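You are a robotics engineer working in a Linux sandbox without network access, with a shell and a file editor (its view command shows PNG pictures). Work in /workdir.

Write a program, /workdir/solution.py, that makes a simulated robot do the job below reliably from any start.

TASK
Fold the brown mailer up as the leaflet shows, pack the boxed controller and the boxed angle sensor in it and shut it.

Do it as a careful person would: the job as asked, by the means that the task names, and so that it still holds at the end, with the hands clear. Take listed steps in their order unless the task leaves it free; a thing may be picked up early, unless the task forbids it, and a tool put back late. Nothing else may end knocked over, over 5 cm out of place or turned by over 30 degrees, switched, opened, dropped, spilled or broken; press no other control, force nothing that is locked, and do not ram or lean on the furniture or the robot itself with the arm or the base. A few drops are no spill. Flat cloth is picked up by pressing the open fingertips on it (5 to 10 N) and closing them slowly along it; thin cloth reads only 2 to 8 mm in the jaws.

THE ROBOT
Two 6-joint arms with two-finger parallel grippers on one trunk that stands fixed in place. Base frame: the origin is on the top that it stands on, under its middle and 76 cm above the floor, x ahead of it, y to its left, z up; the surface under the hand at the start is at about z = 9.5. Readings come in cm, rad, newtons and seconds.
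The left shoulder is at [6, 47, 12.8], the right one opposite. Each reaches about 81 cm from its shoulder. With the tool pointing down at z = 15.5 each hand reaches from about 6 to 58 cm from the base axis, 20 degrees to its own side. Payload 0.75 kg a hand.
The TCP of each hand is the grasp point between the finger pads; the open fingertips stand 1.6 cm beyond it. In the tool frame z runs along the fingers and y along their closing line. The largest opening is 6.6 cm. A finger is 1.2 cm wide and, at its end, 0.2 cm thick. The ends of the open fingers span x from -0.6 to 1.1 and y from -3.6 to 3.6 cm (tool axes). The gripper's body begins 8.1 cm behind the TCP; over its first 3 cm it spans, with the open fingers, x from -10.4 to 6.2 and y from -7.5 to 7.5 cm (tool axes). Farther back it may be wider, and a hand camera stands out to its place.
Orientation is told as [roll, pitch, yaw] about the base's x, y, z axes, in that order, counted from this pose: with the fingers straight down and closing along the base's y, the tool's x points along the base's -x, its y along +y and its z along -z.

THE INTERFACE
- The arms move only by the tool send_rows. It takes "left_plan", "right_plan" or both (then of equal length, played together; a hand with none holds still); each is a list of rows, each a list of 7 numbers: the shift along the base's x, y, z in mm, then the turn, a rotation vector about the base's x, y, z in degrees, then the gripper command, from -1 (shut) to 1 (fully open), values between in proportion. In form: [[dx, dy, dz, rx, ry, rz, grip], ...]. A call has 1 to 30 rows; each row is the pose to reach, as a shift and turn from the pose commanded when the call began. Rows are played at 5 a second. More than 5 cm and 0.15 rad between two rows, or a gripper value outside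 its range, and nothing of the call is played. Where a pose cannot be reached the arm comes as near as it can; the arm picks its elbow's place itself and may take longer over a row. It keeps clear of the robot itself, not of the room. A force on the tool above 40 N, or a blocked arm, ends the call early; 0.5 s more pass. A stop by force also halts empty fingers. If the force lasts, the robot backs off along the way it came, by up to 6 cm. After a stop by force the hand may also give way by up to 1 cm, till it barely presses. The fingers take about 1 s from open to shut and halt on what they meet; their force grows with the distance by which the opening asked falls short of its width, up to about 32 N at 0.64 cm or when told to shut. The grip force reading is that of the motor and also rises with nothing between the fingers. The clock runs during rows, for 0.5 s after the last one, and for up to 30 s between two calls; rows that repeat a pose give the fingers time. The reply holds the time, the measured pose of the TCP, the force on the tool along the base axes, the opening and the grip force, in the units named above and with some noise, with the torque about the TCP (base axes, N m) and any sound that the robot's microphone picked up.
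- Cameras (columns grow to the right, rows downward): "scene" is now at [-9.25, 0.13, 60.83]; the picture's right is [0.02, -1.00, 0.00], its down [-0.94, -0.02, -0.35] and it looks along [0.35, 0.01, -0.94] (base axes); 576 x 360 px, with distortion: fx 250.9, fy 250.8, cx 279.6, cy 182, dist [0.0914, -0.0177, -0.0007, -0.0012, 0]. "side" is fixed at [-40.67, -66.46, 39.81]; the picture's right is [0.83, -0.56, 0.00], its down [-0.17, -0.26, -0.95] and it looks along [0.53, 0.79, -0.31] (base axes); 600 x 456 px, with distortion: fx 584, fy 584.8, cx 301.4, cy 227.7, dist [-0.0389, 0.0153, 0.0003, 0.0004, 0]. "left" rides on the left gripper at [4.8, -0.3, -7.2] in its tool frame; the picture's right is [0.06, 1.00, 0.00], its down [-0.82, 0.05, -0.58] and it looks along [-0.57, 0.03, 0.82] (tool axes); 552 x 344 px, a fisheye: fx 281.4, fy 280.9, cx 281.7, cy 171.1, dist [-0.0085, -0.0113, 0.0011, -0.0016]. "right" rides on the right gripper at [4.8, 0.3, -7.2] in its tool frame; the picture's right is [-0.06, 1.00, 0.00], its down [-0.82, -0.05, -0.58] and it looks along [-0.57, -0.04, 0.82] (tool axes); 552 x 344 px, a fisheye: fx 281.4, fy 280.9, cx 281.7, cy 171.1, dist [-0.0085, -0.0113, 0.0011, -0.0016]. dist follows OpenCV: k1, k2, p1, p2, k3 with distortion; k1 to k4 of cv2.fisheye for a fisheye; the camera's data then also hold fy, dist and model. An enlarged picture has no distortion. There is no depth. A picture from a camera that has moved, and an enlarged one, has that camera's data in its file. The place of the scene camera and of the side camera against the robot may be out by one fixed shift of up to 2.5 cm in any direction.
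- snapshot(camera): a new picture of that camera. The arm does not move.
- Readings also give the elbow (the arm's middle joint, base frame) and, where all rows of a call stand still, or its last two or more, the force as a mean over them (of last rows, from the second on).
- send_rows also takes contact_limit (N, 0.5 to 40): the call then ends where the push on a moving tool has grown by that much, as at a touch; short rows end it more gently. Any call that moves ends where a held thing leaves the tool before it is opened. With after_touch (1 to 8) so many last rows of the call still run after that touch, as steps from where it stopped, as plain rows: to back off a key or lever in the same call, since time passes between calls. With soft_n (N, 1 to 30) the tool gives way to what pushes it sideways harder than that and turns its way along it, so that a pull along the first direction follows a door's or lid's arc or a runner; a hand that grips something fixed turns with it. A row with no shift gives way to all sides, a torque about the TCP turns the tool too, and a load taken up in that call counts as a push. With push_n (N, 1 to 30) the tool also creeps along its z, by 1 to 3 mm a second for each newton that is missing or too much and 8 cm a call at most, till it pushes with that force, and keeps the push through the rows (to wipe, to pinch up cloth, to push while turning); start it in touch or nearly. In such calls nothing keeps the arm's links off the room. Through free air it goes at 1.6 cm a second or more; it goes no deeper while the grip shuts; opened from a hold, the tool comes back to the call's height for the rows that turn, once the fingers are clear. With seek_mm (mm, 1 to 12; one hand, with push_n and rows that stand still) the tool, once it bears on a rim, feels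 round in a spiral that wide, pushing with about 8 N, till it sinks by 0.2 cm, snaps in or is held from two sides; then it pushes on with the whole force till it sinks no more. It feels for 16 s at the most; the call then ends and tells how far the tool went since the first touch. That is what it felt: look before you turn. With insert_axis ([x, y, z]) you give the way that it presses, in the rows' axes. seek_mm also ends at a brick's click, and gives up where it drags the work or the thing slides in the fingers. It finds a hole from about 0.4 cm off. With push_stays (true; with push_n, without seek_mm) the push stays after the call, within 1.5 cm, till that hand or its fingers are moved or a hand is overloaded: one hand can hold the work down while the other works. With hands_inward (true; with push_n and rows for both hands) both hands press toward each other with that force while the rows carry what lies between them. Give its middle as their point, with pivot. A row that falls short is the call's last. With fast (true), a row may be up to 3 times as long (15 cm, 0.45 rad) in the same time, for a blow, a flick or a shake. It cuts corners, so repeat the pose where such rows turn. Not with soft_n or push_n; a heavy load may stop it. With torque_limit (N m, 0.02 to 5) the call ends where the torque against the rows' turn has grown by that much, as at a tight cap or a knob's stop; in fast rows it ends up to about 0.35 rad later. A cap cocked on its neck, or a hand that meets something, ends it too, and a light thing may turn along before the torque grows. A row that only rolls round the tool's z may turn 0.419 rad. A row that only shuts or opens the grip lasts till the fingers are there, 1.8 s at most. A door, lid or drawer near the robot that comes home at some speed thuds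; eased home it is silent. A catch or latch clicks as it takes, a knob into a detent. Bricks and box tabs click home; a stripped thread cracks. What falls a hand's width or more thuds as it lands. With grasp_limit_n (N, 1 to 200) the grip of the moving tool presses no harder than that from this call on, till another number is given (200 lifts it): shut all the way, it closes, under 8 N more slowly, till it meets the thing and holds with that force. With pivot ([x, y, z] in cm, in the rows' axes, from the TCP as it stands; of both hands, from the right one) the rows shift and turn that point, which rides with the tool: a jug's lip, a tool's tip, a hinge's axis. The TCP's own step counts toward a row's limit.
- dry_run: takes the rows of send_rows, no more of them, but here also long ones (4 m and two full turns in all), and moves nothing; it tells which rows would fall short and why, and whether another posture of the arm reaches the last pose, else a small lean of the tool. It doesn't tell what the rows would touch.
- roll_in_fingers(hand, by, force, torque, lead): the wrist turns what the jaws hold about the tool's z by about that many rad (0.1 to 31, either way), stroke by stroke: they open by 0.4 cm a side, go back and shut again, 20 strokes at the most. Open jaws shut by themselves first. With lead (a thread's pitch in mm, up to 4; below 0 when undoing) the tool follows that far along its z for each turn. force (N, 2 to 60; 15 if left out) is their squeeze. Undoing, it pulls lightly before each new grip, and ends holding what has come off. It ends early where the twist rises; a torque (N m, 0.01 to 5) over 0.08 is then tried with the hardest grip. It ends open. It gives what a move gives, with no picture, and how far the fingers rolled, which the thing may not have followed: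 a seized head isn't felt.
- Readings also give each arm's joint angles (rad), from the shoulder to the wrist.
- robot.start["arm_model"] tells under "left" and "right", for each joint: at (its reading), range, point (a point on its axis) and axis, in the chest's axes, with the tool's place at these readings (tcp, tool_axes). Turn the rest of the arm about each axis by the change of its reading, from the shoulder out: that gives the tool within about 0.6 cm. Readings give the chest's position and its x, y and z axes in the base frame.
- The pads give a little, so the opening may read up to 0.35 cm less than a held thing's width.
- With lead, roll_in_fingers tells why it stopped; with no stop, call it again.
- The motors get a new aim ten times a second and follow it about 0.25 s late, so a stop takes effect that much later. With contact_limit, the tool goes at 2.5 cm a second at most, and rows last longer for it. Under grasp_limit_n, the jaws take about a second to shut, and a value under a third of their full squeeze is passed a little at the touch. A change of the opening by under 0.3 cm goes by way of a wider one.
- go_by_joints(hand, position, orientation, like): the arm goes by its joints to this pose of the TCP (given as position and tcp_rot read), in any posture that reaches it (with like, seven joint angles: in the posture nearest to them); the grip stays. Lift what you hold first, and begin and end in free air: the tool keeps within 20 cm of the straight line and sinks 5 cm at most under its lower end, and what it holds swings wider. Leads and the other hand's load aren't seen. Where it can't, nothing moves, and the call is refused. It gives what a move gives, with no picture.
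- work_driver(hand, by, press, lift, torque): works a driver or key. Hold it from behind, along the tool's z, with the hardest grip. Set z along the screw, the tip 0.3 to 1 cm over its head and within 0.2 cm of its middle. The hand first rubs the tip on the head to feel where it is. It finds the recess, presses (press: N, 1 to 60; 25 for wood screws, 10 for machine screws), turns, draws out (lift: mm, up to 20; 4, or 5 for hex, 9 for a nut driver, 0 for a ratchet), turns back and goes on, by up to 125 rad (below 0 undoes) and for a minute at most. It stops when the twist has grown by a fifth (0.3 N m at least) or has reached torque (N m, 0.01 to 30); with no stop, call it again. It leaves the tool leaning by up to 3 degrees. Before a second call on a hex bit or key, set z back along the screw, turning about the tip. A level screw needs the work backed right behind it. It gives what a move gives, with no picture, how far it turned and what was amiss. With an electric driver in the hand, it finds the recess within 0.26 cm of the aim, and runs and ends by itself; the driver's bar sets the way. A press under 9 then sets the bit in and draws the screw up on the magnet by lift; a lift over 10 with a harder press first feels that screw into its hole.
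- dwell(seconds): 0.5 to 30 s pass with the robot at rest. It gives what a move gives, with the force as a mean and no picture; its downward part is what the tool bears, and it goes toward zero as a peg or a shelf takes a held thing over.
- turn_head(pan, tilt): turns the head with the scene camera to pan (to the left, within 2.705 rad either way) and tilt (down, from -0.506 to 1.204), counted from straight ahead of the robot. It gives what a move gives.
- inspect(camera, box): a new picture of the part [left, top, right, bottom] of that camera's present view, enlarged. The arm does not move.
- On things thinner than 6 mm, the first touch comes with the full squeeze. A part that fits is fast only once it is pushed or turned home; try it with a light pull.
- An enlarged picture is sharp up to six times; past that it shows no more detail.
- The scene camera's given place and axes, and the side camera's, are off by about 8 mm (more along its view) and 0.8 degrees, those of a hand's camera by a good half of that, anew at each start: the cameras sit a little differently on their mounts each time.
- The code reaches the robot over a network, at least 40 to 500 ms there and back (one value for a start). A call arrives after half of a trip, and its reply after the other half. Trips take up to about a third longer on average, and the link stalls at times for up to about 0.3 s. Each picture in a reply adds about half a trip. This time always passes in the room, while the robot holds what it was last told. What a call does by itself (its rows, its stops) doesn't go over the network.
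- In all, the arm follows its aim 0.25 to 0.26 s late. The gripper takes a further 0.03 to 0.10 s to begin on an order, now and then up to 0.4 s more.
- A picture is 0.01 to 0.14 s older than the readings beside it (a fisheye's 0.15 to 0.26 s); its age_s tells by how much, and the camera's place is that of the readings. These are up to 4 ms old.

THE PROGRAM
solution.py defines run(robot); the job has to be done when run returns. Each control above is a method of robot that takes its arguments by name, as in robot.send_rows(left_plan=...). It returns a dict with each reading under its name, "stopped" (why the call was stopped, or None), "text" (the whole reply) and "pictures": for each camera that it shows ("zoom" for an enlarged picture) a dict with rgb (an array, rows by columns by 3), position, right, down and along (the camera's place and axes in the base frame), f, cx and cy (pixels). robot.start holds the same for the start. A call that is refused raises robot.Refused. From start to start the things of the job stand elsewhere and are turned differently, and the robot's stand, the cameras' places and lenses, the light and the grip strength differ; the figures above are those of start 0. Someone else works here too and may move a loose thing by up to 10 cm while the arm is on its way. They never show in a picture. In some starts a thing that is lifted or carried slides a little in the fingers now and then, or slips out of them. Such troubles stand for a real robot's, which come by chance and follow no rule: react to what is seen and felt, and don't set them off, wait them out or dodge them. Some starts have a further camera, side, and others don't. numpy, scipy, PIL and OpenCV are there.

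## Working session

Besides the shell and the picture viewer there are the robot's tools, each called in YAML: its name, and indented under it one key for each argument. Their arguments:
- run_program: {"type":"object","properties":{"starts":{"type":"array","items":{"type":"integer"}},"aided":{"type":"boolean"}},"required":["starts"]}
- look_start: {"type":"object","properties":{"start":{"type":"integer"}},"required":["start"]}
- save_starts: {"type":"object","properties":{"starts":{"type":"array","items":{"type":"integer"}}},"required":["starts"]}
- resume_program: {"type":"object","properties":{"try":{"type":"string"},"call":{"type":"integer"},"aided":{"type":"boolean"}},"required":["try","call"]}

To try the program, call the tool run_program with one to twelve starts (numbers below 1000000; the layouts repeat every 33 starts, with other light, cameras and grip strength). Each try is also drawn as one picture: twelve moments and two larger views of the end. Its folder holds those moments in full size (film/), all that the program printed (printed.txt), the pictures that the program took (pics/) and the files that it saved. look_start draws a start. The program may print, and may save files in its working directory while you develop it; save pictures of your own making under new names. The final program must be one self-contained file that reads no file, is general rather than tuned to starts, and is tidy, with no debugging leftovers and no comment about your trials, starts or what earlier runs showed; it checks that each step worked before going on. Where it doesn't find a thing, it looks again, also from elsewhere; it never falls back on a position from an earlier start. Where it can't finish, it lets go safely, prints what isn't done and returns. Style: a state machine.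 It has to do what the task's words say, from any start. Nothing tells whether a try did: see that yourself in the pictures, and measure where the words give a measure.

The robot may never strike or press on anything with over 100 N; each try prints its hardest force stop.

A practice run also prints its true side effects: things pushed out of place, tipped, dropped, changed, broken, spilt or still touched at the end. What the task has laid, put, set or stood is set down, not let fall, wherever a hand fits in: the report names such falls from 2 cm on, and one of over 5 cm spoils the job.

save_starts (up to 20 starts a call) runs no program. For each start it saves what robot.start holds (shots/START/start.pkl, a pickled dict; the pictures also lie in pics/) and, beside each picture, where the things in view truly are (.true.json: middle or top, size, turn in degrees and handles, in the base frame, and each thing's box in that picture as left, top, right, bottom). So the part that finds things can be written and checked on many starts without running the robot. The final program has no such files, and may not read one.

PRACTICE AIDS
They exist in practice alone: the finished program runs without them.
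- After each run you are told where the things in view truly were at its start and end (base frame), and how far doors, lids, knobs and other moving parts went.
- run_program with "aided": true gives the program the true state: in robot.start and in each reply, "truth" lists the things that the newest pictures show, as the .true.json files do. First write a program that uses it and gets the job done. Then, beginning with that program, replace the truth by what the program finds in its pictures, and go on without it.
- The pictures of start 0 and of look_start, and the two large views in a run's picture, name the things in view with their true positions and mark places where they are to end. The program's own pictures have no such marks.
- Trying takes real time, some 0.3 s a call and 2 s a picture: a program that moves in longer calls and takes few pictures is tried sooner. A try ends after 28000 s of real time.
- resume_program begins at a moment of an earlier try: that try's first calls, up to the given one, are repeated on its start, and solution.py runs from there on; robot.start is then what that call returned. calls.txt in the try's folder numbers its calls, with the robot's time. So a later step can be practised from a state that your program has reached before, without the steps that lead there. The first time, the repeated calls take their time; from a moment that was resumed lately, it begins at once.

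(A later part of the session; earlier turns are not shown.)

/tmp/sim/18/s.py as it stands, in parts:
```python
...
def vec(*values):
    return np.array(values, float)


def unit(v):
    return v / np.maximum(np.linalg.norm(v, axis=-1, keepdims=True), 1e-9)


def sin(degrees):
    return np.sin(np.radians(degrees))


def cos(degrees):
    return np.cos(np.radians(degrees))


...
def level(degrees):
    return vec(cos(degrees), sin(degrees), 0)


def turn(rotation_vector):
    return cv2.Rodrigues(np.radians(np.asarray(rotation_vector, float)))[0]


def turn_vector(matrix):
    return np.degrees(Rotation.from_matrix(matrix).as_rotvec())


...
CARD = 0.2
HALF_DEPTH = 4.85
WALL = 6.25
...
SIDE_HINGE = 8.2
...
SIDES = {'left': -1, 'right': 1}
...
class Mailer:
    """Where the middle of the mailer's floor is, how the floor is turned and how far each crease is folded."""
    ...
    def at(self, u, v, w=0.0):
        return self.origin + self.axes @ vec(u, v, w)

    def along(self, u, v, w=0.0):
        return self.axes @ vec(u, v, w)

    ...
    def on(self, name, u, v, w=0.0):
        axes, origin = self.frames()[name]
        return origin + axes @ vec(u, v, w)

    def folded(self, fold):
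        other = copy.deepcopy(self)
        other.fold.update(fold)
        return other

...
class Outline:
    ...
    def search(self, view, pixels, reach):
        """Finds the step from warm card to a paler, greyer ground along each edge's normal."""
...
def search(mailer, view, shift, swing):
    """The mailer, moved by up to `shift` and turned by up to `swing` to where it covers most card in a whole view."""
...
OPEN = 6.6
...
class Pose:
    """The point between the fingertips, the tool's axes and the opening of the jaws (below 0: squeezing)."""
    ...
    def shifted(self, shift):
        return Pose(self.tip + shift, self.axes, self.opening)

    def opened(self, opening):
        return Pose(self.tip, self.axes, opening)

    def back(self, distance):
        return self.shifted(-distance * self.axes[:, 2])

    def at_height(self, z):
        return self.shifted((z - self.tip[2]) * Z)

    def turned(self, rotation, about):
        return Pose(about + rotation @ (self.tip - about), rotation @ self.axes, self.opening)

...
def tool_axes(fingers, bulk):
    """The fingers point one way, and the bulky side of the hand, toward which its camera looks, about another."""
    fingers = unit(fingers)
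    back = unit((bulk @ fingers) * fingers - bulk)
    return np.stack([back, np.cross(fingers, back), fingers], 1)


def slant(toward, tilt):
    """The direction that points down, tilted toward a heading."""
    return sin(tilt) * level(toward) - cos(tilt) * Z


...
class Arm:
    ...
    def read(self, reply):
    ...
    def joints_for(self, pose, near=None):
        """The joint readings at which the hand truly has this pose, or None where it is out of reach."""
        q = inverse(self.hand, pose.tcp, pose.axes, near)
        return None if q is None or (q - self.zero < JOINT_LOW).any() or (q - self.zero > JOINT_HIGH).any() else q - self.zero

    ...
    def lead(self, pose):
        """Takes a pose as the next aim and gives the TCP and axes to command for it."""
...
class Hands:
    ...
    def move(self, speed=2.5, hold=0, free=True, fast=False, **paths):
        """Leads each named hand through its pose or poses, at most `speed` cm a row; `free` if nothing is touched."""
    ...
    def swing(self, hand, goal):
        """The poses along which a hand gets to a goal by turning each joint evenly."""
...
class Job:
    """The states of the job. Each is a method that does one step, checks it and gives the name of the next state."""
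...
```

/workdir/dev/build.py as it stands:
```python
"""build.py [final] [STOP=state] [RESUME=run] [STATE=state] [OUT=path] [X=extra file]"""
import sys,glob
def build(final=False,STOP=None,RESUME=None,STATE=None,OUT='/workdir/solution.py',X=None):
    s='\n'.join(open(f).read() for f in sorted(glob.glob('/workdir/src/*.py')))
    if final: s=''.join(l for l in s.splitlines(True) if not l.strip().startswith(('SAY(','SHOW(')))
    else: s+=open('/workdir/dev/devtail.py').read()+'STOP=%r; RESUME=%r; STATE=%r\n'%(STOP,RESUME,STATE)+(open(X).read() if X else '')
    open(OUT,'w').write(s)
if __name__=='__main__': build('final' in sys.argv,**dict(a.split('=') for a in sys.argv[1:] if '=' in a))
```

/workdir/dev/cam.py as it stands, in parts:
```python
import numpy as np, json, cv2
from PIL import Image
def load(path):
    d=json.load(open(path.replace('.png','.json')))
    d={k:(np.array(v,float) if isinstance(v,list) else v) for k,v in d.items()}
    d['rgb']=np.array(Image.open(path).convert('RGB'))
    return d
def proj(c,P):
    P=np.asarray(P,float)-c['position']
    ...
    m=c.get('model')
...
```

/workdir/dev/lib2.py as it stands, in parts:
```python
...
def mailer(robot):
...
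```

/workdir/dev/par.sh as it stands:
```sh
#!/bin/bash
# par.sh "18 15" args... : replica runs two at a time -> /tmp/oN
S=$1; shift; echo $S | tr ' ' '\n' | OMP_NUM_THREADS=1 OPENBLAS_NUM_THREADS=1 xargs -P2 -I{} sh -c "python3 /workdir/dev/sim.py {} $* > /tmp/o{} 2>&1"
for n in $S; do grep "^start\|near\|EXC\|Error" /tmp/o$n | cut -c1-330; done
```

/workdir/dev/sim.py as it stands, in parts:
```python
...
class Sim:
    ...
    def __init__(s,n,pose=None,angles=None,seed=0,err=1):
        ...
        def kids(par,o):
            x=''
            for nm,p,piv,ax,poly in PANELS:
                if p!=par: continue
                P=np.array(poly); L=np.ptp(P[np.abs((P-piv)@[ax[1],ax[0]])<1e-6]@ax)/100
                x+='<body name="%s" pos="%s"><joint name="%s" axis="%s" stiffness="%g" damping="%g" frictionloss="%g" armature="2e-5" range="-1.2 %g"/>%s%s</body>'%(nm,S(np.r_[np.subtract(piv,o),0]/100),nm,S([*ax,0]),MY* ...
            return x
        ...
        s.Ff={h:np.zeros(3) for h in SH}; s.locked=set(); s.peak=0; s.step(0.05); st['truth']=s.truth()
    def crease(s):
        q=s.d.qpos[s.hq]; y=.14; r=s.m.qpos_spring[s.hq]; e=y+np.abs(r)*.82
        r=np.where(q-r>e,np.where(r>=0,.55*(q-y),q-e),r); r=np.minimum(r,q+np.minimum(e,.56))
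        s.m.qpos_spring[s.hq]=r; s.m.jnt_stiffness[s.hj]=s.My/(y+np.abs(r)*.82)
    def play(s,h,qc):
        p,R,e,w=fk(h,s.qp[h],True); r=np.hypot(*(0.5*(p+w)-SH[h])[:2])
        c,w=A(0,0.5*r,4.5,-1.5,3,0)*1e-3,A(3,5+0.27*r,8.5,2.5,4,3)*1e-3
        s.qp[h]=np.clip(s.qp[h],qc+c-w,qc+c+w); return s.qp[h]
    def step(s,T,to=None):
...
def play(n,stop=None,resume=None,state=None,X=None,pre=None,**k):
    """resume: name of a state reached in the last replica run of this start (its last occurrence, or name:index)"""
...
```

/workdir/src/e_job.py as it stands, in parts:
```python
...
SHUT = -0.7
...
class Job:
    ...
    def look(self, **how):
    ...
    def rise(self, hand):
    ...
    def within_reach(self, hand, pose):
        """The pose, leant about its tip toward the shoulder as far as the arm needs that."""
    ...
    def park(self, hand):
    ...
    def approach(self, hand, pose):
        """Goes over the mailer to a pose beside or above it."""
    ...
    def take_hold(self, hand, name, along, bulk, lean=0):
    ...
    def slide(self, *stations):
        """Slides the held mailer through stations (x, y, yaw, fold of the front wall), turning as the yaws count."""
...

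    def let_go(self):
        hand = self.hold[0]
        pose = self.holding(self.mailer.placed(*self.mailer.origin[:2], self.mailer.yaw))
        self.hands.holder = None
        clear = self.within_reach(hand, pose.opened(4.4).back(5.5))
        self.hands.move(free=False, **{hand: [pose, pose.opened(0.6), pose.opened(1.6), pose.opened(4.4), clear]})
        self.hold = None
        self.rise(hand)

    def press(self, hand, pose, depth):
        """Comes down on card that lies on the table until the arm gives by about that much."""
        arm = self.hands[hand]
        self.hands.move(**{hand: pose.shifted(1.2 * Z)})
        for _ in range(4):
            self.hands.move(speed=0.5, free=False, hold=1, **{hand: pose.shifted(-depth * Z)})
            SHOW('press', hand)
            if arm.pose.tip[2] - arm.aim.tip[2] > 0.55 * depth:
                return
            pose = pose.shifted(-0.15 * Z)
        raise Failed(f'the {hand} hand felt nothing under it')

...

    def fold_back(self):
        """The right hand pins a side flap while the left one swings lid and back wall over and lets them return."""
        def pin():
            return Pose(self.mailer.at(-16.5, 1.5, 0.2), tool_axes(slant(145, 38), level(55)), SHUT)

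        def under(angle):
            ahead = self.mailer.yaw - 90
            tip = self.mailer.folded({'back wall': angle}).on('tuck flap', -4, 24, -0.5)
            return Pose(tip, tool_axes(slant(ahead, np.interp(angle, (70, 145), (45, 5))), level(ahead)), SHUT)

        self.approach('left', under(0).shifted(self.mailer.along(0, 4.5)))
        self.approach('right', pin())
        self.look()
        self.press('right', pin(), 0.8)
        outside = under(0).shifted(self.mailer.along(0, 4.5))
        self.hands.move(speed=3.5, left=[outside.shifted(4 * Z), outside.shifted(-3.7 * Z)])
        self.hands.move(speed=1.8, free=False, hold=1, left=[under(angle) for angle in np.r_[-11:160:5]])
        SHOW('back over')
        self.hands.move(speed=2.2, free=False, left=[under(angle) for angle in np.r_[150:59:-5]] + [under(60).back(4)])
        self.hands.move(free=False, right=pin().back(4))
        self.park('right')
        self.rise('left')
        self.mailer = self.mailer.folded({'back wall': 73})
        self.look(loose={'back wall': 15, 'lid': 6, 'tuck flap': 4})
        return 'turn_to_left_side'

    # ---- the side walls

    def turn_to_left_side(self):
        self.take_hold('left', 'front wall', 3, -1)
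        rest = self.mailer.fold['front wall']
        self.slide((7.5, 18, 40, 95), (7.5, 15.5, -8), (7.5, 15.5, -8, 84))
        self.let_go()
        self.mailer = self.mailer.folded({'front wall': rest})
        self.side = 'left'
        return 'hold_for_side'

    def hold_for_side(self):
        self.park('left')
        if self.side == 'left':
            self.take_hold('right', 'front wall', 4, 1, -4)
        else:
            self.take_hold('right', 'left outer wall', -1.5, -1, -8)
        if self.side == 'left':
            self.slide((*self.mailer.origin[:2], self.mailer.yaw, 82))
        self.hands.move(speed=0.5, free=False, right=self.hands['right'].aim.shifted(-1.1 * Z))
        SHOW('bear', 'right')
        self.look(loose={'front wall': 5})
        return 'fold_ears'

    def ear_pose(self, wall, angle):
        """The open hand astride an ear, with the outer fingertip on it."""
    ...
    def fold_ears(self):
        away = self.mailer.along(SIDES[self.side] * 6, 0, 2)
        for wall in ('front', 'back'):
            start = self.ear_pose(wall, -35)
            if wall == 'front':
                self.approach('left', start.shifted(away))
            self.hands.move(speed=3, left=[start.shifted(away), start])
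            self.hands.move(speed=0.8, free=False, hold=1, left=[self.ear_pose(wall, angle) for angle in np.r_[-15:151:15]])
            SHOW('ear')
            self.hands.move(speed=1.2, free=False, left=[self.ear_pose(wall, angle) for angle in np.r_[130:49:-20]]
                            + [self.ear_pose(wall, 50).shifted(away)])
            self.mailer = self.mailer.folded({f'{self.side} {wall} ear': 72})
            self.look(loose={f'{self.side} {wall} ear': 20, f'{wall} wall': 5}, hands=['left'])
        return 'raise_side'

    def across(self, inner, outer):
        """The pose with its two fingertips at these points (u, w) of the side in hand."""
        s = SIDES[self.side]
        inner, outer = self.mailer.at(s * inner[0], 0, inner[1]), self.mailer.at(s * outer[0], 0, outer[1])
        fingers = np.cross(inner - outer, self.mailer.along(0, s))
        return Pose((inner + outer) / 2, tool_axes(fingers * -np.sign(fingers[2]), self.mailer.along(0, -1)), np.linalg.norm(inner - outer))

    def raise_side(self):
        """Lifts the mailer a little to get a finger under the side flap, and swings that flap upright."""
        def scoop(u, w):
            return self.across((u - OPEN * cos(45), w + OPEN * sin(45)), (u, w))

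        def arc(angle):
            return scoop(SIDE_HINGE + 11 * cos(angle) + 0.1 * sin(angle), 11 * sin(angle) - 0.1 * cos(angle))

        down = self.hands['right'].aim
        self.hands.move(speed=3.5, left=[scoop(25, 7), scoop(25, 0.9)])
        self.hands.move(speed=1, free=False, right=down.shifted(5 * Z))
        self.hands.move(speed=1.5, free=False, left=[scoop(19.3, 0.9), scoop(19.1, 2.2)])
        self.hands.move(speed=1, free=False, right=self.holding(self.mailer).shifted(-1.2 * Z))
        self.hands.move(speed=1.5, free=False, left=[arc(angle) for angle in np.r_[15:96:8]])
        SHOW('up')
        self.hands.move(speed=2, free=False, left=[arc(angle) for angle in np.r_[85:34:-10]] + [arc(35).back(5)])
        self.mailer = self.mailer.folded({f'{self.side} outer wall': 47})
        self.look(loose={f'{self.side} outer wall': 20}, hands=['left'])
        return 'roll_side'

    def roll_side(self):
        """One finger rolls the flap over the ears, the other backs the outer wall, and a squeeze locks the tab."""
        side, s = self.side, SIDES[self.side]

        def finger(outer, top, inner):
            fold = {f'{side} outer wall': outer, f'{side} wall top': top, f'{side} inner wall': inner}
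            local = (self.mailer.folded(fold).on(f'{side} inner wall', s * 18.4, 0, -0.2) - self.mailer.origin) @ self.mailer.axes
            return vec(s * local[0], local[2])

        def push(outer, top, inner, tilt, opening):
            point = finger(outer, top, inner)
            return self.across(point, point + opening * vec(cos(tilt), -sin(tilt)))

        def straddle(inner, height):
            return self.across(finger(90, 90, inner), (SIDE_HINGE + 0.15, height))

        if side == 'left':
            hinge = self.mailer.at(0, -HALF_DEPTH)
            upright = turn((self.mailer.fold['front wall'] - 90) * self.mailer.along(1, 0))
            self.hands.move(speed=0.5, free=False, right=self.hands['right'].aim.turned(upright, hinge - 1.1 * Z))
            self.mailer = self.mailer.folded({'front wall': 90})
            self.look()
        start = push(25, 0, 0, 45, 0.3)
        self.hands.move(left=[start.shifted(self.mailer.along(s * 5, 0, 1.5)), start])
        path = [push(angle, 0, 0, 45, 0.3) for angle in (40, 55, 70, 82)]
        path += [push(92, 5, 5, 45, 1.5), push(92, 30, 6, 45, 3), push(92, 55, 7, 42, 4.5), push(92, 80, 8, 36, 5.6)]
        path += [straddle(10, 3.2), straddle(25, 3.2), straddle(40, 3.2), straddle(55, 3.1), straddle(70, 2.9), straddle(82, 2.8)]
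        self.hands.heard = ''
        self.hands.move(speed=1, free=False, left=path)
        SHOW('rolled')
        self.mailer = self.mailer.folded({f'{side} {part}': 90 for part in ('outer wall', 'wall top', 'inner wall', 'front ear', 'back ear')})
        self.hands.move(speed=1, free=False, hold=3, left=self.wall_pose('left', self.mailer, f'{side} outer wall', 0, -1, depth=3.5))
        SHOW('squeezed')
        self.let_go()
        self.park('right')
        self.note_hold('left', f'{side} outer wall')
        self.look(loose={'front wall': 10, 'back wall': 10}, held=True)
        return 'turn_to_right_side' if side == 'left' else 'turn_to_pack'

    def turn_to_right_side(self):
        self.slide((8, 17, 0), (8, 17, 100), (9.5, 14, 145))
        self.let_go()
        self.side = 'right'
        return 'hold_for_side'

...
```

```bash
cd /workdir
python3 - <<'EOF'
s=open('/workdir/dev/sim.py').read()
old=s[s.index("    def crease(s):"):s.index("    def play(s,h,qc):")]
new='''    def crease(s):
        q=s.d.qpos[s.hq]; y=.14; r=s.m.qpos_spring[s.hq]; e=np.minimum(y+np.abs(r)*1.128,1.326)
        r=np.where(q-r>e,np.where(r>=0,np.maximum(.47*(q-y),q-1.326),q-e),r); r=np.minimum(r,q+np.minimum(e,.6))
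        b=q[s.names.index('back wall')]
        if b>2.55:
            for k in('left back ear','right back ear'): i=s.names.index(k); r[i]=min(r[i],-(b-2.55)*1.8)
        s.m.qpos_spring[s.hq]=r; s.m.jnt_stiffness[s.hj]=s.My/np.minimum(y+np.abs(r)*1.128,1.326)
'''
s=s.replace(old,new).replace('range="-1.2 %g"','range="-1.6 %g"')
open('/workdir/dev/sim.py','w').write(s)

s=open('/workdir/src/e_job.py').read()
old=s[s.index("    def fold_back(self):"):s.index("    # ---- the side walls")]
new='''    def fold_back(self):
        """The right hand pins a side flap; the left one swings the lid over and presses the back wall's crease in."""
        def pin():
            return Pose(self.mailer.at(-16.5, 1.5, 0.2), tool_axes(slant(145, 38), level(55)), SHUT)

        def behind(angle, v, tilt):
            ahead = self.mailer.yaw - 90
            tip = self.mailer.folded({'back wall': angle}).on('back wall', -3, v, -0.5)
            return Pose(tip, tool_axes(slant(ahead, tilt), level(ahead)), SHUT)

        def at_lid(angle):
            return behind(angle, 24, np.interp(angle, (70, 140), (45, 10)))

        def at_wall(angle):
            return behind(angle, 10.2, np.interp(angle, (95, 140), (55, 10)))

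        first = self.mailer.fold['back wall'] - 11

        def outside():
            return behind(first, 28.5, 45) if first < 20 else at_lid(first - 8)

        self.approach('left', outside())
        self.approach('right', pin())
        self.look()
        self.press('right', pin(), 0.9)
        self.hands.move(speed=3.5, left=[outside().shifted(self.mailer.along(0, 1, 7)), outside()])
        self.hands.move(speed=1.8, free=False, hold=1, left=[at_lid(angle) for angle in np.r_[first:146:5]])
        self.mailer = self.mailer.folded({'back wall': 136, 'lid': 9})
        self.look(loose={'back wall': 8, 'lid': 8, 'tuck flap': 6})
        self.hands.move(speed=1.2, free=False, left=[at_lid(144), behind(141, 19, 10), behind(140, 14, 10)]
                        + [at_wall(angle) for angle in (140, 148, 156, 163)])
        for angle in range(166, 185, 3):
            if self.hands['left'].pose.tip[2] < 2.45:
                break
            self.hands.move(speed=0.5, free=False, left=at_wall(angle))
            SHOW('crease', 'left')
        self.hands.move(speed=1.5, free=False, left=[at_wall(angle) for angle in np.r_[160:84:-8]] + [at_wall(84).back(4)])
        self.hands.move(free=False, right=pin().back(4))
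        self.park('right')
        self.hands.move(speed=3.5, left=self.hands['left'].aim.shifted(self.mailer.along(0, 2.5, 0)))
        self.rise('left')
        self.mailer = self.mailer.folded({'back wall': 91, 'lid': 0, 'tuck flap': 0, 'left back ear': -28, 'right back ear': -28})
        self.look(loose={'back wall': 10, 'front wall': 12, 'lid': 5, 'tuck flap': 4, 'left back ear': 12, 'right back ear': 12})
        return 'turn_to_left_side'

'''
s=s.replace(old,new)
s=s.replace("self.slide((7.5, 18, 40, 95), (7.5, 15.5, -8), (7.5, 15.5, -8, 84))","self.slide((7.5, 18, 40, 82), (7.5, 15.5, -8))")
s=s.replace("start = self.ear_pose(wall, -35)","rest = self.mailer.fold[f'{self.side} {wall} ear']\n            start = self.ear_pose(wall, rest - 35)")
s=s.replace("np.r_[-15:151:15]]","np.linspace(rest - 15, 158, 13)]")
s=s.replace("np.r_[130:49:-20]]","np.r_[140:59:-20]]").replace("self.ear_pose(wall, 50).shifted(away)","self.ear_pose(wall, 60).shifted(away)").replace("ear': 72})","ear': 86})")
old=s[s.index("    def across(self"):s.index("    def raise_side(self)")]
new='''    def across(self, inner, outer):
        """The pose with its two fingertips at these points (u, w) of the side in hand, leaning away from the lid."""
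        s = SIDES[self.side]
        inner, outer = self.mailer.at(s * inner[0], -0.8, inner[1]), self.mailer.at(s * outer[0], -0.8, outer[1])
        fingers = unit(np.cross(inner - outer, self.mailer.along(0, s)))
        fingers = cos(10) * fingers * -np.sign(fingers[2]) + sin(10) * self.mailer.along(0, 1)
        return Pose((inner + outer) / 2, tool_axes(fingers, self.mailer.along(0, -1)), np.linalg.norm(inner - outer))

'''
s=s.replace(old,new)
old=s[s.index("    def roll_side(self):"):s.index("    def turn_to_right_side")]
new='''    def roll_side(self):
        """One finger rolls the flap over the ears and leads its edge home, while the other backs the outer wall."""
        side, s = self.side, SIDES[self.side]

        def finger(outer, top, inner, reach=18.4):
            fold = {f'{side} outer wall': outer, f'{side} wall top': top, f'{side} inner wall': inner}
            local = (self.mailer.folded(fold).on(f'{side} inner wall', s * reach, 0, -0.2) - self.mailer.origin) @ self.mailer.axes
            return vec(s * local[0], local[2])

        def push(outer, top, inner, tilt, opening):
            point = finger(outer, top, inner)
            return self.across(point, point + opening * vec(cos(tilt), -sin(tilt)))

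        def straddle(inner, reach, height):
            return self.across(finger(90, 90, inner, reach), (SIDE_HINGE + 0.15, height))

        def pinch(u, w):
            return self.across((u, w), (SIDE_HINGE + 0.15, w + 0.08 * (SIDE_HINGE + 0.15 - u)))

        if side == 'left':
            hinge = self.mailer.at(0, -HALF_DEPTH)
            upright = turn((self.mailer.fold['front wall'] - 90) * self.mailer.along(1, 0))
            self.hands.move(speed=0.5, free=False, right=self.hands['right'].aim.turned(upright, hinge - 1.1 * Z))
            self.mailer = self.mailer.folded({'front wall': 90})
            self.look()
        start = push(25, 0, 0, 45, 0.3)
        self.hands.move(left=[start.shifted(self.mailer.along(s * 5, 0, 1.5)), start])
        path = [push(angle, 0, 0, 45, 0.3) for angle in (40, 55, 70, 82)]
        path += [push(92, 5, 5, 45, 1.5), push(92, 30, 6, 45, 3), push(92, 55, 7, 42, 4.5), push(92, 80, 8, 36, 5.6)]
        path += [straddle(10, 18.4, 3.2), straddle(25, 19, 3), straddle(40, 19.6, 2.4), straddle(55, 20, 1.7)]
        path += [pinch(*point) for point in ((5.2, 1.4), (5.8, 1.4), (6.3, 1.6), (6.8, 1.8), (7.3, 1.9), (7.7, 1.9))]
        self.hands.heard = ''
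        self.hands.move(speed=1, free=False, hold=3, left=path + [path[-1].opened(SHUT)])
        SHOW('squeezed')
        self.mailer = self.mailer.folded({f'{side} {part}': 90 for part in ('outer wall', 'wall top', 'inner wall', 'front ear', 'back ear')})
        return 'lock_side'

    def lock_side(self):
        """Presses on the wall's top until its tab clicks into the floor."""
        arm, s = self.hands['left'], SIDES[self.side]
        held, top = arm.aim, arm.pose.at_height(CARD / 2 + WALL + 0.1)
        top = Pose(top.tip, turn(25 * s * Z) @ held.axes, SHUT)
        self.hands.move(speed=1.5, free=False, left=[held.opened(1.3), held.opened(3), held.opened(3).back(6.2)])
        self.hands.move(hold=2, left=top.shifted(1.5 * Z))
        for depth in (0.35, 0.6):
            self.hands.move(speed=0.5, free=False, hold=1, left=top.shifted(-depth * Z))
            SHOW('pressed', 'left')
        self.hands.move(free=False, left=top.shifted(2 * Z))
        self.rise('left')
        self.let_go()
        self.park('right')
        self.look(loose={'front wall': 10, 'back wall': 10})
        return 'turn_to_right_side' if self.side == 'left' else 'turn_to_pack'

'''
s=s.replace(old,new)
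old=s[s.index("    def let_go(self):"):s.index("    def press(self")]
new='''    def let_go(self):
        hand = self.hold[0]
        arm = self.hands[hand]
        pose = arm.aim.shifted(max(0, arm.pose.tip[2] - arm.aim.tip[2]) * Z)
        self.hands.holder = self.hold = None
        clear = self.within_reach(hand, pose.opened(4.4).back(5.5))
        self.hands.move(free=False, **{hand: [pose, pose.opened(1.2), pose.opened(2), pose.opened(4.4), clear]})
        self.rise(hand)

'''
s=s.replace(old,new)
s=s.replace("self.take_hold('right', 'front wall', 4, 1, -4)","self.take_hold('right', 'front wall', 5, 1, -6)")
open('/workdir/src/e_job.py','w').write(s)
EOF
dev/par.sh "18 6" stop=turn_to_right_side; grep -v "^  near\|^start" /tmp/o6 | sed -n '/fold_back/,$p' | cut -c1-170
```

```text
start 18 t 200 peak 36 {'name': 'brown mailer', 'centre': [5.2, 18.0, 1.9], 'yaw': -6.8, 'tilt': 9} FW 82 BW 82 RBE -21 ROW 3 LFE 88 LBE 88 LOW 88 LWT 86 LIW 85 {'left'}
  near left lid wing/left rail 0.0 @154-156
  near postclamp/left d405 0.8 @194-198
  near left rail/right eye -0.0 @194-199
  near post/left d405 1.4 @199-199
200 #112 EXC Failed: the move was stopped: force | 1239:run > 1159:lock_side > 600:move > 628:play
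start 6 t 184 peak 21 {'name': 'brown mailer', 'centre': [7.8, 17.5, 0.1], 'yaw': -8.3, 'tilt': 0} FW 77 BW 81 RBE -22 LFE 78 LBE 73 LOW 37 set()
  near left lid wing/left rail 0.1 @154-155
184 #106 EXC Failed: the right hand cannot reach [12.  11.7  2.3] | 1239:run > 1139:roll_side > 596:move > 548:lead
78 #49 STATE fold_back
85 #54   look 314 1.00 at [ 9.35 22.45  0.1 ] yaw 89.9 err [ 0.15  0.25 -0.  ] 0.2 tilt 0 FW 59/59
89 #56   press r tip [7.79 6.35 0.24] err [-0.04  0.4   0.84] rot [ 0.83  1.25 -0.88] F [ 1.3 -3.9 13. ] w 0.03
99 #60   look 221 0.99 at [10.23 22.48  0.1 ] yaw 87.6 err [0.13 0.28 0.  ] 0.3 tilt 0 FW 59/59 BW 138/138 L 6/6
115 #68   look 301 0.96 at [10.52 22.15  0.1 ] yaw 87.2 err [0.02 0.25 0.  ] 0.3 tilt 0 FW 58/59 BW 81/81 LBE -21/-22 RBE -22/-22
115 #68 STATE turn_to_left_side
120 #71   look 298 0.95 at [10.52 22.14  0.1 ] yaw 87.2 err [0.02 0.24 0.  ] 0.3 tilt 0 FW 58/59 BW 81/81 LBE -21/-22 RBE -22/-22
124 #73   hold l tip [17.2  24.81  2.86] err [-0.02 -0.    0.  ] rot [ 0.    0.04 -0.  ] F [ 0.5  0.2 -0.5] w 0.26
133 #76 STATE hold_for_side
138 #81   look 351 0.99 at [ 7.55 16.4   0.1 ] yaw -7.1 err [0.15 0.2  0.  ] 0.3 tilt 0 FW 59/59 BW 81/81 LBE -22/-22 RBE -22/-22
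142 #83   hold r tip [11.7   9.32  2.91] err [-0.    0.01  0.02] rot [ 0.04 -0.02  0.01] F [-0.  -0.1 -0.1] w 0.24
145 #85   bear r tip [11.84 10.69  3.3 ] err [-0.01  0.15  1.07] rot [ 0.75  0.26 -0.26] F [ 1.1 -1.2  0.8] w 0.22
145 #86   look 285 0.99 at [ 7.58 16.74  0.1 ] yaw -7.7 err [0.18 0.24 0.  ] 0.2 tilt 0 FW 82/80 BW 81/82 LBE -22/-22 RBE -22/-22
145 #86 STATE fold_ears
155 #90   ear l tip [ 2.05 15.86  1.44] err [-0.17  0.16 -0.05] rot [0.16 0.19 0.11] F [-1.7  1.5  2. ] w 3.58
155 #90   ear r tip [11.93 10.9   3.29] err [0.08 0.36 1.06] rot [1.32 0.03 0.08] F [ 1.1 -0.7  0.4] w 0.24
157 #93   look 359 0.93 at [ 7.64 17.03  0.11] yaw -7.4 err [0.14 0.23 0.01] 0.2 tilt 0 FW 79/79 BW 81/82 LFE 83/79 LBE -22/-22 RBE -23/-22
165 #95   ear l tip [ 3.08 19.57  1.48] err [-0.28  0.09 -0.05] rot [-0.01  0.33 -0.02] F [-3.4  0.1  0.2] w 3.58
165 #95   ear r tip [12.   11.01  3.3 ] err [0.14 0.48 1.07] rot [ 1.54  0.16 -0.76] F [ 0.   0.4 -0.2] w 0.25
168 #98   look 434 0.94 at [ 7.71 17.09  0.12] yaw -7.6 err [0.11 0.19 0.02] 0.1 tilt 0 FW 79/79 BW 82/82 LFE 83/79 LBE 73/72 RBE -23/-22
168 #98 STATE raise_side
182 #103   up l tip [ 2.48 17.01 13.36] err [-0.16  0.06 -0.06] rot [ 0.12  0.29 -0.04] F [-1.3 -0.3 -0.2] w 6.6
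182 #103   up r tip [12.13 11.38  3.26] err [0.18 0.34 1.13] rot [ 1.23  0.12 -0.47] F [-0.6  0.  -0.6] w 0.24
184 #106   look 459 0.87 at [ 7.92 17.62  0.11] yaw -8.0 err [0.12 0.12 0.01] 0.3 tilt 0 FW 78/77 BW 81/81 LFE 83/78 LBE 72/73 LOW 39/37 RBE -23/-22
184 #106 STATE roll_side
184 #106 EXC Failed: the right hand cannot reach [12.  11.7  2.3] | 1239:run > 1139:roll_side > 596:move > 548:lead
86 s
```

```bash
cd /workdir; cat > /tmp/x2.py <<'EOF'
def dry(self, hand, poses):
    arm = copy.deepcopy(self.hands[hand]); origin, ax = arm.command; rows = []
    for p in poses:
        tcp, axes = arm.lead(p); rows.append([*(10 * (tcp - origin)).tolist(), *turn_vector(axes @ ax.T).tolist(), float(np.clip(2 * p.opening / OPEN - 1, -1, 1))])
    return self.robot.dry_run(**{hand + '_plan': rows})['text']
def exp(self):
    self.park('left'); first = True
    for side, c, yaws in (('left', (9, 16), (-8, -16, -24, -32, -40)), ('right', (9.5, 14), (110, 120, 130, 140, 150, 160)), ('right', (12, 13), (110, 120, 130, 140, 150))):
        self.side = side; s = SIDES[side]
        for yaw in yaws:
            self.mailer = Mailer(c, yaw).folded({'front wall': 88, 'back wall': 88})
            def scoop(u, w, t=45): return self.across((u - OPEN * cos(t), w + OPEN * sin(t)), (u, w))
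            away = self.mailer.along(s * 6, 0, 2)
            P = dict(s25=scoop(25, .9), s22=scoop(22.5, .9), s22t30=scoop(22.5, .9, 30), s19=scoop(19.2, .9), up=scoop(8.3, 11), sq=self.across((7.7, 1.9), (8.35, 1.95)),
                     ef=self.ear_pose('front', -35).shifted(away), eb=self.ear_pose('back', -60).shifted(away), eb0=self.ear_pose('back', -60), eb1=self.ear_pose('back', 158))
            o = ''
            for k, p in P.items():
                try:
                    r = self.hands.swing('left', p); r = r[::-1][::max(1, len(r) // 15)][::-1]; t = dry(self, 'left', r)
                    if first: SAY(t); first = False
                    bad = 'short' in t or 'meet' in t
                    if bad: o += ' %s:X%s' % (k, np.round(p.back(21.6).tip).astype(int)); last = t
                    if bad and yaw in (-40, 110) and k == 's25': SAY(t[-400:])
                except Failed: o += ' %s:ik' % k
            SAY(side, c, yaw, o)
    return 'done'
Job.exp = exp
EOF
python3 dev/build.py RESUME=033_start6 STATE=exp X=/tmp/x2.py
```

```text
(no output)
```

resume_program:
  try: "033_start6"
  call: 83
  aided: true

```text
start 6: the program ran to its end; ended at 209 s after 145 calls; force stops 0; side effects: none; picture: runs/042_start6/film.png
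truly, at the start (base frame, cm): brown mailer middle [10.2, 20.3, 0.1], turned -81.0 degrees; boxed controller middle [19.2, -19.4, 1.4], turned -35.0 degrees; brown mailer inside top [10.6, 20.3, 0.3], turned -81.0 degrees; boxed angle sensor middle [14.2, -26.6, 1.4], turned -35.0 degrees; red crocodile clip middle [40.9, -7.8, 20.3], turned -85.0 degrees; red battery lead middle [34.3, -5.0, 12.0]; lead battery middle [44.3, -8.1, 14.9], turned -85.0 degrees; mailer leaflet middle [48.7, 32.6, 13.3], turned -86.0 degrees; red motor switch middle [28.8, -21.0, 11.8], turned to 12.0 degrees (shut -12.0, open 12.0); black battery lead middle [40.1, -22.7, 13.5]; black switch box middle [28.8, -21.0, 10.5], turned -90.0 degrees; grey usb plug middle [47.6, -19.5, 11.7], turned 75.0 degrees; grey usb cable middle [49.0, -1.1, 4.1]; loose-ended white wire middle [40.4, -27.4, 12.0]; blue controller board middle [46.9, -24.5, 14.4], turned 57.0 degrees; thin red wire middle [42.2, -27.9, 11.8]
truly, at the end (base frame, cm): brown mailer middle [7.5, 15.9, 0.1], turned -7.0 degrees; boxed controller middle [19.2, -19.4, 1.4], turned -35.0 degrees; brown mailer inside top [7.6, 16.3, 0.3], turned -7.0 degrees; boxed angle sensor middle [14.2, -26.6, 1.4], turned -35.0 degrees; brown mailer tuck flap middle [8.9, 27.2, 17.4], turned to 1.4 degrees (shut 90.0, open 0.0); brown mailer right lid wing middle [18.1, 23.8, 10.2], turned to 0.2 degrees (shut 90.0, open 0.0); brown mailer lid middle [8.6, 25.0, 10.2], turned to 8.5 degrees (shut 90.0, open 0.0); red motor switch middle [28.8, -21.0, 11.8], turned to 12.0 degrees (shut -12.0, open 12.0); black switch box middle [28.8, -21.0, 10.5], turned -90.0 degrees; red battery lead middle [34.3, -5.0, 12.0]; brown mailer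 right back ear middle [18.2, 20.9, 2.8], turned to -1.2 degrees (shut 90.0, open 0.0); brown mailer left lid wing middle [-0.9, 26.1, 10.2], turned to 0.4 degrees (shut 90.0, open 0.0); brown mailer back wall middle [8.3, 22.1, 2.9], turned to 63.5 degrees (shut 90.0, open 0.0); grey spares tray middle [16.8, -22.9, 0.5], turned -35.0 degrees; red crocodile clip middle [40.9, -7.8, 20.3], turned -85.0 degrees; brown mailer right front ear middle [16.7, 8.7, 2.9], turned to -0.0 degrees (shut 90.0, open 0.0)
truly, parts that move: red motor switch turns from -12 (shut) to 12 (open) degrees: 12 at the start, 12 to 12 on the way, 12 at the end; brown mailer front wall turns from 90 (shut) to 0 (open) degrees: 66.9 at the start, 66.5 to 93.9 on the way, 66.9 at the end; brown mailer left front ear turns from 90 (shut) to 0 (open) degrees: -0.4 at the start, -0.4 to -0.3 on the way, -0.3 at the end; brown mailer right front ear turns from 90 (shut) to 0 (open) degrees: -0 at the start, -0 to -0 on the way, -0 at the end; brown mailer left inner wall turns from 90 (shut) to 0 (open) degrees: 0 at the start, 0 to 0.4 on the way, 0.1 at the end; brown mailer left outer wall turns from 90 (shut) to 0 (open) degrees: 0.3 at the start, -0 to 0.3 on the way, 0.1 at the end; brown mailer left wall top turns from 90 (shut) to 0 (open) degrees: 0 at the start, -0.4 to 0 on the way, -0.1 at the end; brown mailer right outer wall turns from 90 (shut) to 0 (open) degrees: 0.2 at the start, -0 to 0.3 on the way, 0.2 at the end
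```

```bash
cd /workdir; cat runs/$(ls runs | tail -1)/log.txt | cut -c1-600
```

```text
179 #83 resumed 180.5 exp
179 #83 STATE exp
183 #86 left hand would fall short: row 6, 7, 8, 9, 10 (row 6: the arm would meet the robot's body; short by 2.7 cm and 0.052 rad; another posture of the arm reaches the last pose)
183 #95 left (9, 16) -8  s25:X[-29  17  18] s22:X[-26  16  18] s22t30:X[-22  16  21] s19:X[-23  16  18]
183 #105 left (9, 16) -16 
183 #115 left (9, 16) -24 
183 #125 left (9, 16) -32  eb0:X[-10  35  14]
183 #135 left (9, 16) -40  eb:X[-12  42  16] eb0:X[-8 38 14]
183 #140 right (9.5, 14) 110  s25:ik s22:ik s22t30:X[ 3 44 21] s19:ik ef:ik eb:X[-7 43 16] eb1:ik
183 #149 right (9.5, 14) 120  s25:X[-5 49 18] s22:ik s22t30:X[-2 42 21] s19:X[-3 44 18] ef:X[-3 46 16]
183 #157 right (9.5, 14) 130  s25:ik s22:X[-10  44  18] s22t30:X[-6 40 21] s19:X[-8 41 18] up:ik ef:X[-8 43 16]
183 #167 right (9.5, 14) 140  s25:X[-16  42  18] s22:X[-15  40  18] s22t30:X[-11  37  21] s19:X[-12  38  18] up:X[-4 31 28] ef:X[-13  40  16]
183 #177 right (9.5, 14) 150  s25:X[-21  37  18] s22:X[-19  36  18] s22t30:X[-14  33  21] s19:X[-16  34  18] up:X[-6 28 28]
183 #187 right (9.5, 14) 160  s25:X[-24  31  18] s22:X[-22  30  18] s22t30:X[-17  29  21] s19:X[-19  29  18] up:X[-9 25 28]
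183 #192 right (12, 13) 110  s25:ik s22:ik s22t30:X[ 6 43 21] s19:ik ef:ik eb:X[-5 42 16] eb1:ik
183 #199 right (12, 13) 120  s25:ik s22:X[-2 46 18] s22t30:ik s19:X[ 0 43 18] ef:ik
183 #209 right (12, 13) 130  s25:X[-9 45 18] s22:X[-7 43 18] s22t30:X[-4 39 21] s19:X[-5 40 18] ef:X[-6 42 16]
183 #218 right (12, 13) 140  s25:X[-14  41  18] s22:X[-12  39  18] s22t30:X[-8 36 21] s19:X[-10  37  18] up:ik ef:X[-11  39  16]
183 #228 right (12, 13) 150  s25:X[-18  36  18] s22:X[-16  35  18] s22t30:X[-12  32  21] s19:X[-13  33  18] up:X[-4 27 28]
183 #228 END done cpu 53
```

```bash
cd /workdir; python3 - <<'EOF'
s=open('/tmp/x2.py').read()
old=s[s.index("                    if first: SAY"):s.index("                except Failed")]
new='''                    if 'short' in t or 'meet' in t:
                        m = re.search(r'row ([\\d, ]+) \\(row (\\d+): (.*?);', t); q = r[int(m[2]) - 1]
                        SAY('  ', k, 'of', len(r), m[1].replace(' ', ''), m[3][-12:], 'tip', np.round(q.tip).astype(int), 'wr', np.round(q.back(21.6).tip).astype(int), 'd405', np.round(q.tip + q.axes @ vec(-10.9, 0, -13)).astype(int), self.hands['left'].joints_for(q).round(1), re.findall(r'short by ([\\d.]+)', t))
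'''
s=s.replace(old,new).replace("(-8, -16, -24, -32, -40)","(-8, -32)").replace("(110, 120, 130, 140, 150, 160)), ('right', (12, 13), (110, 120, 130, 140, 150))","(130, 145, 160, 180, 195))").replace("s25=scoop(25, .9), ","").replace("s19=scoop(19.2, .9), ","")
open('/tmp/x2.py','w').write(s)
EOF
python3 dev/build.py RESUME=033_start6 STATE=exp X=/tmp/x2.py
```

```text
(no output)
```

resume_program:
  try: "033_start6"
  call: 83

```text
start 6: the program ran to its end; ended at 192 s after 56 calls; force stops 0; side effects: none; picture: runs/043_start6/film.png
truly, at the start (base frame, cm): brown mailer middle [10.2, 20.3, 0.1], turned -81.0 degrees; boxed controller middle [19.2, -19.4, 1.4], turned -35.0 degrees; brown mailer inside top [10.6, 20.3, 0.3], turned -81.0 degrees; boxed angle sensor middle [14.2, -26.6, 1.4], turned -35.0 degrees; red crocodile clip middle [40.9, -7.8, 20.3], turned -85.0 degrees; red battery lead middle [34.3, -5.0, 12.0]; lead battery middle [44.3, -8.1, 14.9], turned -85.0 degrees; mailer leaflet middle [48.7, 32.6, 13.3], turned -86.0 degrees; red motor switch middle [28.8, -21.0, 11.8], turned to 12.0 degrees (shut -12.0, open 12.0); black battery lead middle [40.1, -22.7, 13.5]; black switch box middle [28.8, -21.0, 10.5], turned -90.0 degrees; grey usb plug middle [47.6, -19.5, 11.7], turned 75.0 degrees; grey usb cable middle [49.0, -1.1, 4.1]; loose-ended white wire middle [40.4, -27.4, 12.0]; blue controller board middle [46.9, -24.5, 14.4], turned 57.0 degrees; thin red wire middle [42.2, -27.9, 11.8]
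truly, at the end (base frame, cm): brown mailer middle [7.5, 15.9, 0.1], turned -7.0 degrees; boxed controller middle [19.2, -19.4, 1.4], turned -35.0 degrees; brown mailer inside top [7.6, 16.3, 0.3], turned -7.0 degrees; boxed angle sensor middle [14.2, -26.6, 1.4], turned -35.0 degrees; brown mailer tuck flap middle [8.9, 27.2, 17.4], turned to 1.4 degrees (shut 90.0, open 0.0); brown mailer right lid wing middle [18.1, 23.8, 10.2], turned to 0.2 degrees (shut 90.0, open 0.0); brown mailer lid middle [8.6, 25.0, 10.2], turned to 8.5 degrees (shut 90.0, open 0.0); red motor switch middle [28.8, -21.0, 11.8], turned to 12.0 degrees (shut -12.0, open 12.0); black switch box middle [28.8, -21.0, 10.5], turned -90.0 degrees; red battery lead middle [34.3, -5.0, 12.0]; brown mailer right back ear middle [18.2, 20.9, 2.8], turned to -1.2 degrees (shut 90.0, open 0.0); brown mailer left lid wing middle [-0.9, 26.1, 10.2], turned to 0.4 degrees (shut 90.0, open 0.0); brown mailer back wall middle [8.3, 22.1, 2.9], turned to 63.5 degrees (shut 90.0, open 0.0); grey spares tray middle [16.8, -22.9, 0.5], turned -35.0 degrees; red crocodile clip middle [40.9, -7.8, 20.3], turned -85.0 degrees; brown mailer right front ear middle [16.7, 8.7, 2.9], turned to -0.0 degrees (shut 90.0, open 0.0)
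truly, parts that move: red motor switch turns from -12 (shut) to 12 (open) degrees: 12 at the start, 12 to 12 on the way, 12 at the end; brown mailer tuck flap turns from 90 (shut) to 0 (open) degrees: 1.4 at the start, 1.4 to 1.4 on the way, 1.4 at the end; brown mailer lid turns from 90 (shut) to 0 (open) degrees: 8.5 at the start, 8.5 to 8.5 on the way, 8.5 at the end; brown mailer right lid wing turns from 90 (shut) to 0 (open) degrees: 0.2 at the start, 0.2 to 0.2 on the way, 0.2 at the end; brown mailer left lid wing turns from 90 (shut) to 0 (open) degrees: 0.4 at the start, 0.4 to 0.4 on the way, 0.4 at the end; brown mailer back wall turns from 90 (shut) to 0 (open) degrees: 63.5 at the start, 63.5 to 63.5 on the way, 63.5 at the end; brown mailer front wall turns from 90 (shut) to 0 (open) degrees: 66.9 at the start, 66.9 to 66.9 on the way, 66.9 at the end; brown mailer right back ear turns from 90 (shut) to 0 (open) degrees: -1.2 at the start, -1.2 to -1.2 on the way, -1.2 at the end
```

```bash
cd /workdir; cat runs/$(ls runs | tail -1)/log.txt | cut -c1-220
```

```text
179 #83 resumed 180.5 exp
179 #83 STATE exp
183 #86    s22 of 10 6,7,8,9,10 robot's body tip [ 3 17 12] wr [-5 10 31] d405 [-1  2 20] [ 1.8  0.2  1.8 -0.2  1.7  0.3] ['1.0']
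183 #87    s22t30 of 10 7,8,9 robot's body tip [ 0 16 10] wr [-7 11 29] d405 [-4  3 19] [ 1.9  0.2  1.8 -0.2  1.5  0.3] ['3.1']
183 #93 left (9, 16) -8 
183 #100    eb0 of 11 11 robot's body tip [ 4 26  1] wr [-10  35  14] d405 [ 1 28 18] [ 2.5  0.1  2.7 -0.9  1.1  2.7] ['1.3']
183 #101 left (9, 16) -32 
183 #102    s22 of 21 17,18,19,20,21 robot's body tip [ 1 28  6] wr [-10  37  22] d405 [-3 43 12] [ 2.6 -0.3  2.6 -0.7  1.2 -1.9] ['0.5']
183 #103    s22t30 of 21 17,18,19,20,21 he shoulder) tip [ 2 27  6] wr [-6 35 25] d405 [-1 42 14] [ 2.3 -0.4  2.6 -0.6  1.  -2.2] ['0.4']
183 #105    ef of 11 10,11 robot's body tip [ 4 30  4] wr [-9 40 17] d405 [ 0 30 21] [ 2.7 -0.2  2.8 -0.8  1.2  2.4] ['1.6']
183 #108 right (9.5, 14) 130  up:ik
183 #109    s22 of 20 17,18,19,20 he shoulder) tip [-2 24  6] wr [-15  32  22] d405 [-8 39 12] [ 2.5 -0.1  2.4 -0.7  1.2 -1.9] ['0.4']
183 #110    s22t30 of 20 17,18,19,20 he shoulder) tip [-2 23  5] wr [-10  30  24] d405 [-5 38 13] [ 2.3 -0.2  2.5 -0.6  1.  -2.1] ['0.4']
183 #111    up of 20 17,18,19,20 he shoulder) tip [10 19 15] wr [-2 27 31] d405 [ 5 34 21] [ 1.9 -0.4  2.4 -0.7  1.1 -2.5] ['0.2']
183 #116 right (9.5, 14) 145 
183 #117    s22 of 19 17,18,19 he shoulder) tip [-5 20  5] wr [-19  26  21] d405 [-12  34  12] [ 2.4  0.1  2.2 -0.6  1.3 -2. ] ['0.6']
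183 #118    s22t30 of 19 17,18,19 he shoulder) tip [-5 20  5] wr [-14  25  23] d405 [-10  34  13] [ 2.3  0.   2.2 -0.5  1.1 -2.1] ['0.5']
183 #119    up of 19 17,18,19 he shoulder) tip [ 7 18 14] wr [-6 24 30] d405 [ 1 32 21] [ 2.  -0.2  2.3 -0.7  1.3 -2.4] ['0.3']
183 #124 right (9.5, 14) 160 
183 #125    s22 of 17 17 he shoulder) tip [-11  15   3] wr [-26  19  18] d405 [-18  28  11] [ 2.4  0.5  1.8 -0.6  1.5 -2.2] ['0.7']
183 #126    s22t30 of 17 17 he shoulder) tip [-10  15   3] wr [-21  19  21] d405 [-16  28  12] [ 2.3  0.3  1.9 -0.5  1.2 -2.2] ['0.7']
183 #127    up of 17 17 he shoulder) tip [ 4 15 13] wr [-12  19  28] d405 [-4 28 21] [ 2.1  0.   2.  -0.7  1.4 -2.5] ['0.4']
183 #129    eb of 12 9,10,11,12 robot's body tip [ 4 10 10] wr [-9  5 26] d405 [ 5  3 25] [ 1.9  0.4  1.6 -0.5  1.7  1.6] ['3.6']
183 #130    eb0 of 12 10,11,12 robot's body tip [ 6 10  6] wr [-9  6 21] d405 [ 5  5 22] [ 1.9  0.4  1.7 -0.6  1.5  1.9] ['3.3']
183 #131 right (9.5, 14) 180  sq:ik
183 #132    s22 of 16 11,12,13,14,15,16 robot's body tip [ 5 11 12] wr [-6  6 30] d405 [-11  13  20] [ 1.8  0.3  1.6 -0.3  1.7 -1.7] ['0.9']
183 #137    eb of 13 10,11,12,13 robot's body tip [ 5  6 10] wr [-7 -1 26] d405 [ 7  0 25] [ 1.8  0.6  1.3 -0.5  1.8  1.7] ['3.7']
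183 #138    eb0 of 13 10,11,12,13 robot's body tip [10  9  8] wr [-3  1 24] d405 [11  2 24] [ 1.7  0.5  1.5 -0.5  1.7  1.7] ['1.2']
183 #139 right (9.5, 14) 195 
183 #139 END done cpu 19
```

```bash
cd /workdir; python3 - <<'EOF'
import pickle
st=pickle.load(open('shots/6/start.pkl','rb'))
for j in st['arm_model']['left']['joints'] if 'joints' in st['arm_model']['left'] else st['arm_model']['left']: print(j)
EOF
grep -n "dry_run" runs/043_start6/calls.txt | sed -n '18,34p' | cut -c1-260
```

```text
at
range
point
axis
slides
tcp
tool_axes
103:103 186.1 s dry_run
104:104 186.3 s dry_run
105:105 186.4 s dry_run
106:106 186.6 s dry_run
107:107 186.8 s dry_run
108:108 186.9 s dry_run
109:109 187.1 s dry_run
110:110 187.3 s dry_run
111:111 187.5 s dry_run
112:112 187.6 s dry_run
113:113 187.8 s dry_run
114:114 188.0 s dry_run
115:115 188.2 s dry_run
116:116 188.3 s dry_run
117:117 188.5 s dry_run
118:118 188.7 s dry_run
119:119 188.8 s dry_run
```

```bash
cd /workdir; python3 - <<'EOF'
import pickle,numpy as np
st=pickle.load(open('shots/6/start.pkl','rb'))
m=st['arm_model']['left']
print(np.round(m['range'],2).tolist(), np.round(m['at'],2))
EOF
cat > /tmp/x2.py <<'EOF'
def dry(self, hand, poses):
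    arm = copy.deepcopy(self.hands[hand]); origin, ax = arm.command; rows = []
    for p in poses:
        tcp, axes = arm.lead(p); rows.append([*(10 * (tcp - origin)).tolist(), *turn_vector(axes @ ax.T).tolist(), float(np.clip(2 * p.opening / OPEN - 1, -1, 1))])
    return self.robot.dry_run(**{hand + '_plan': rows})['text']
def exp(self):
    self.park('left')
    self.side = 'right'; s = 1
    def scoop(u, w, t=45): return self.across((u - OPEN * cos(t), w + OPEN * sin(t)), (u, w))
    self.mailer = Mailer((9.5, 14), 150).folded({'front wall': 88, 'back wall': 88})
    r = self.hands.swing('left', scoop(8.3, 11)); SAY(dry(self, 'left', r))
    for p in r[-6:]: SAY(self.hands['left'].joints_for(p))
    self.approach('left', scoop(8.3, 18)); SHOW('up', 'left'); SAY(self.hands['left'].joints)
    for c, yaws in (((9.5, 14), (135, 145, 155, 165)), ((12, 13), (135, 145, 155))):
        for yaw in yaws:
            self.mailer = Mailer(c, yaw).folded({'front wall': 88, 'back wall': 88})
            P = dict(s25=scoop(25, .9), s22=scoop(22.5, .9), s19=scoop(19.2, .9), a45=scoop(16, 7.8), up=scoop(8.3, 11), st=self.across((4.5, 5.5), (8.35, 3)), sq=self.across((7.7, 1.9), (8.35, 1.95)))
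            o = ''
            for k, p in P.items():
                try:
                    r = self.hands.swing('left', p); t = dry(self, 'left', r); m = re.search(r'row ([\d, ]+) \(row (\d+): (.*?);', t)
                    if m: o += ' %s:%s/%d%s' % (k, m[1].replace(' ', ''), len(r), m[3][-6:])
                except Failed: o += ' %s:ik' % k
            SAY(c, yaw, o)
    return 'done'
Job.exp = exp
EOF
python3 dev/build.py RESUME=033_start6 STATE=exp X=/tmp/x2.py
```

```text
[[-3.05, 3.05], [-1.82, 1.22], [0.0, 0.0], [0.03, 3.11], [-3.05, 3.05], [-1.83, 2.2], [-3.05, 3.05]] [ 0.34  0.03  0.    1.54 -0.    1.59  0.34]
```

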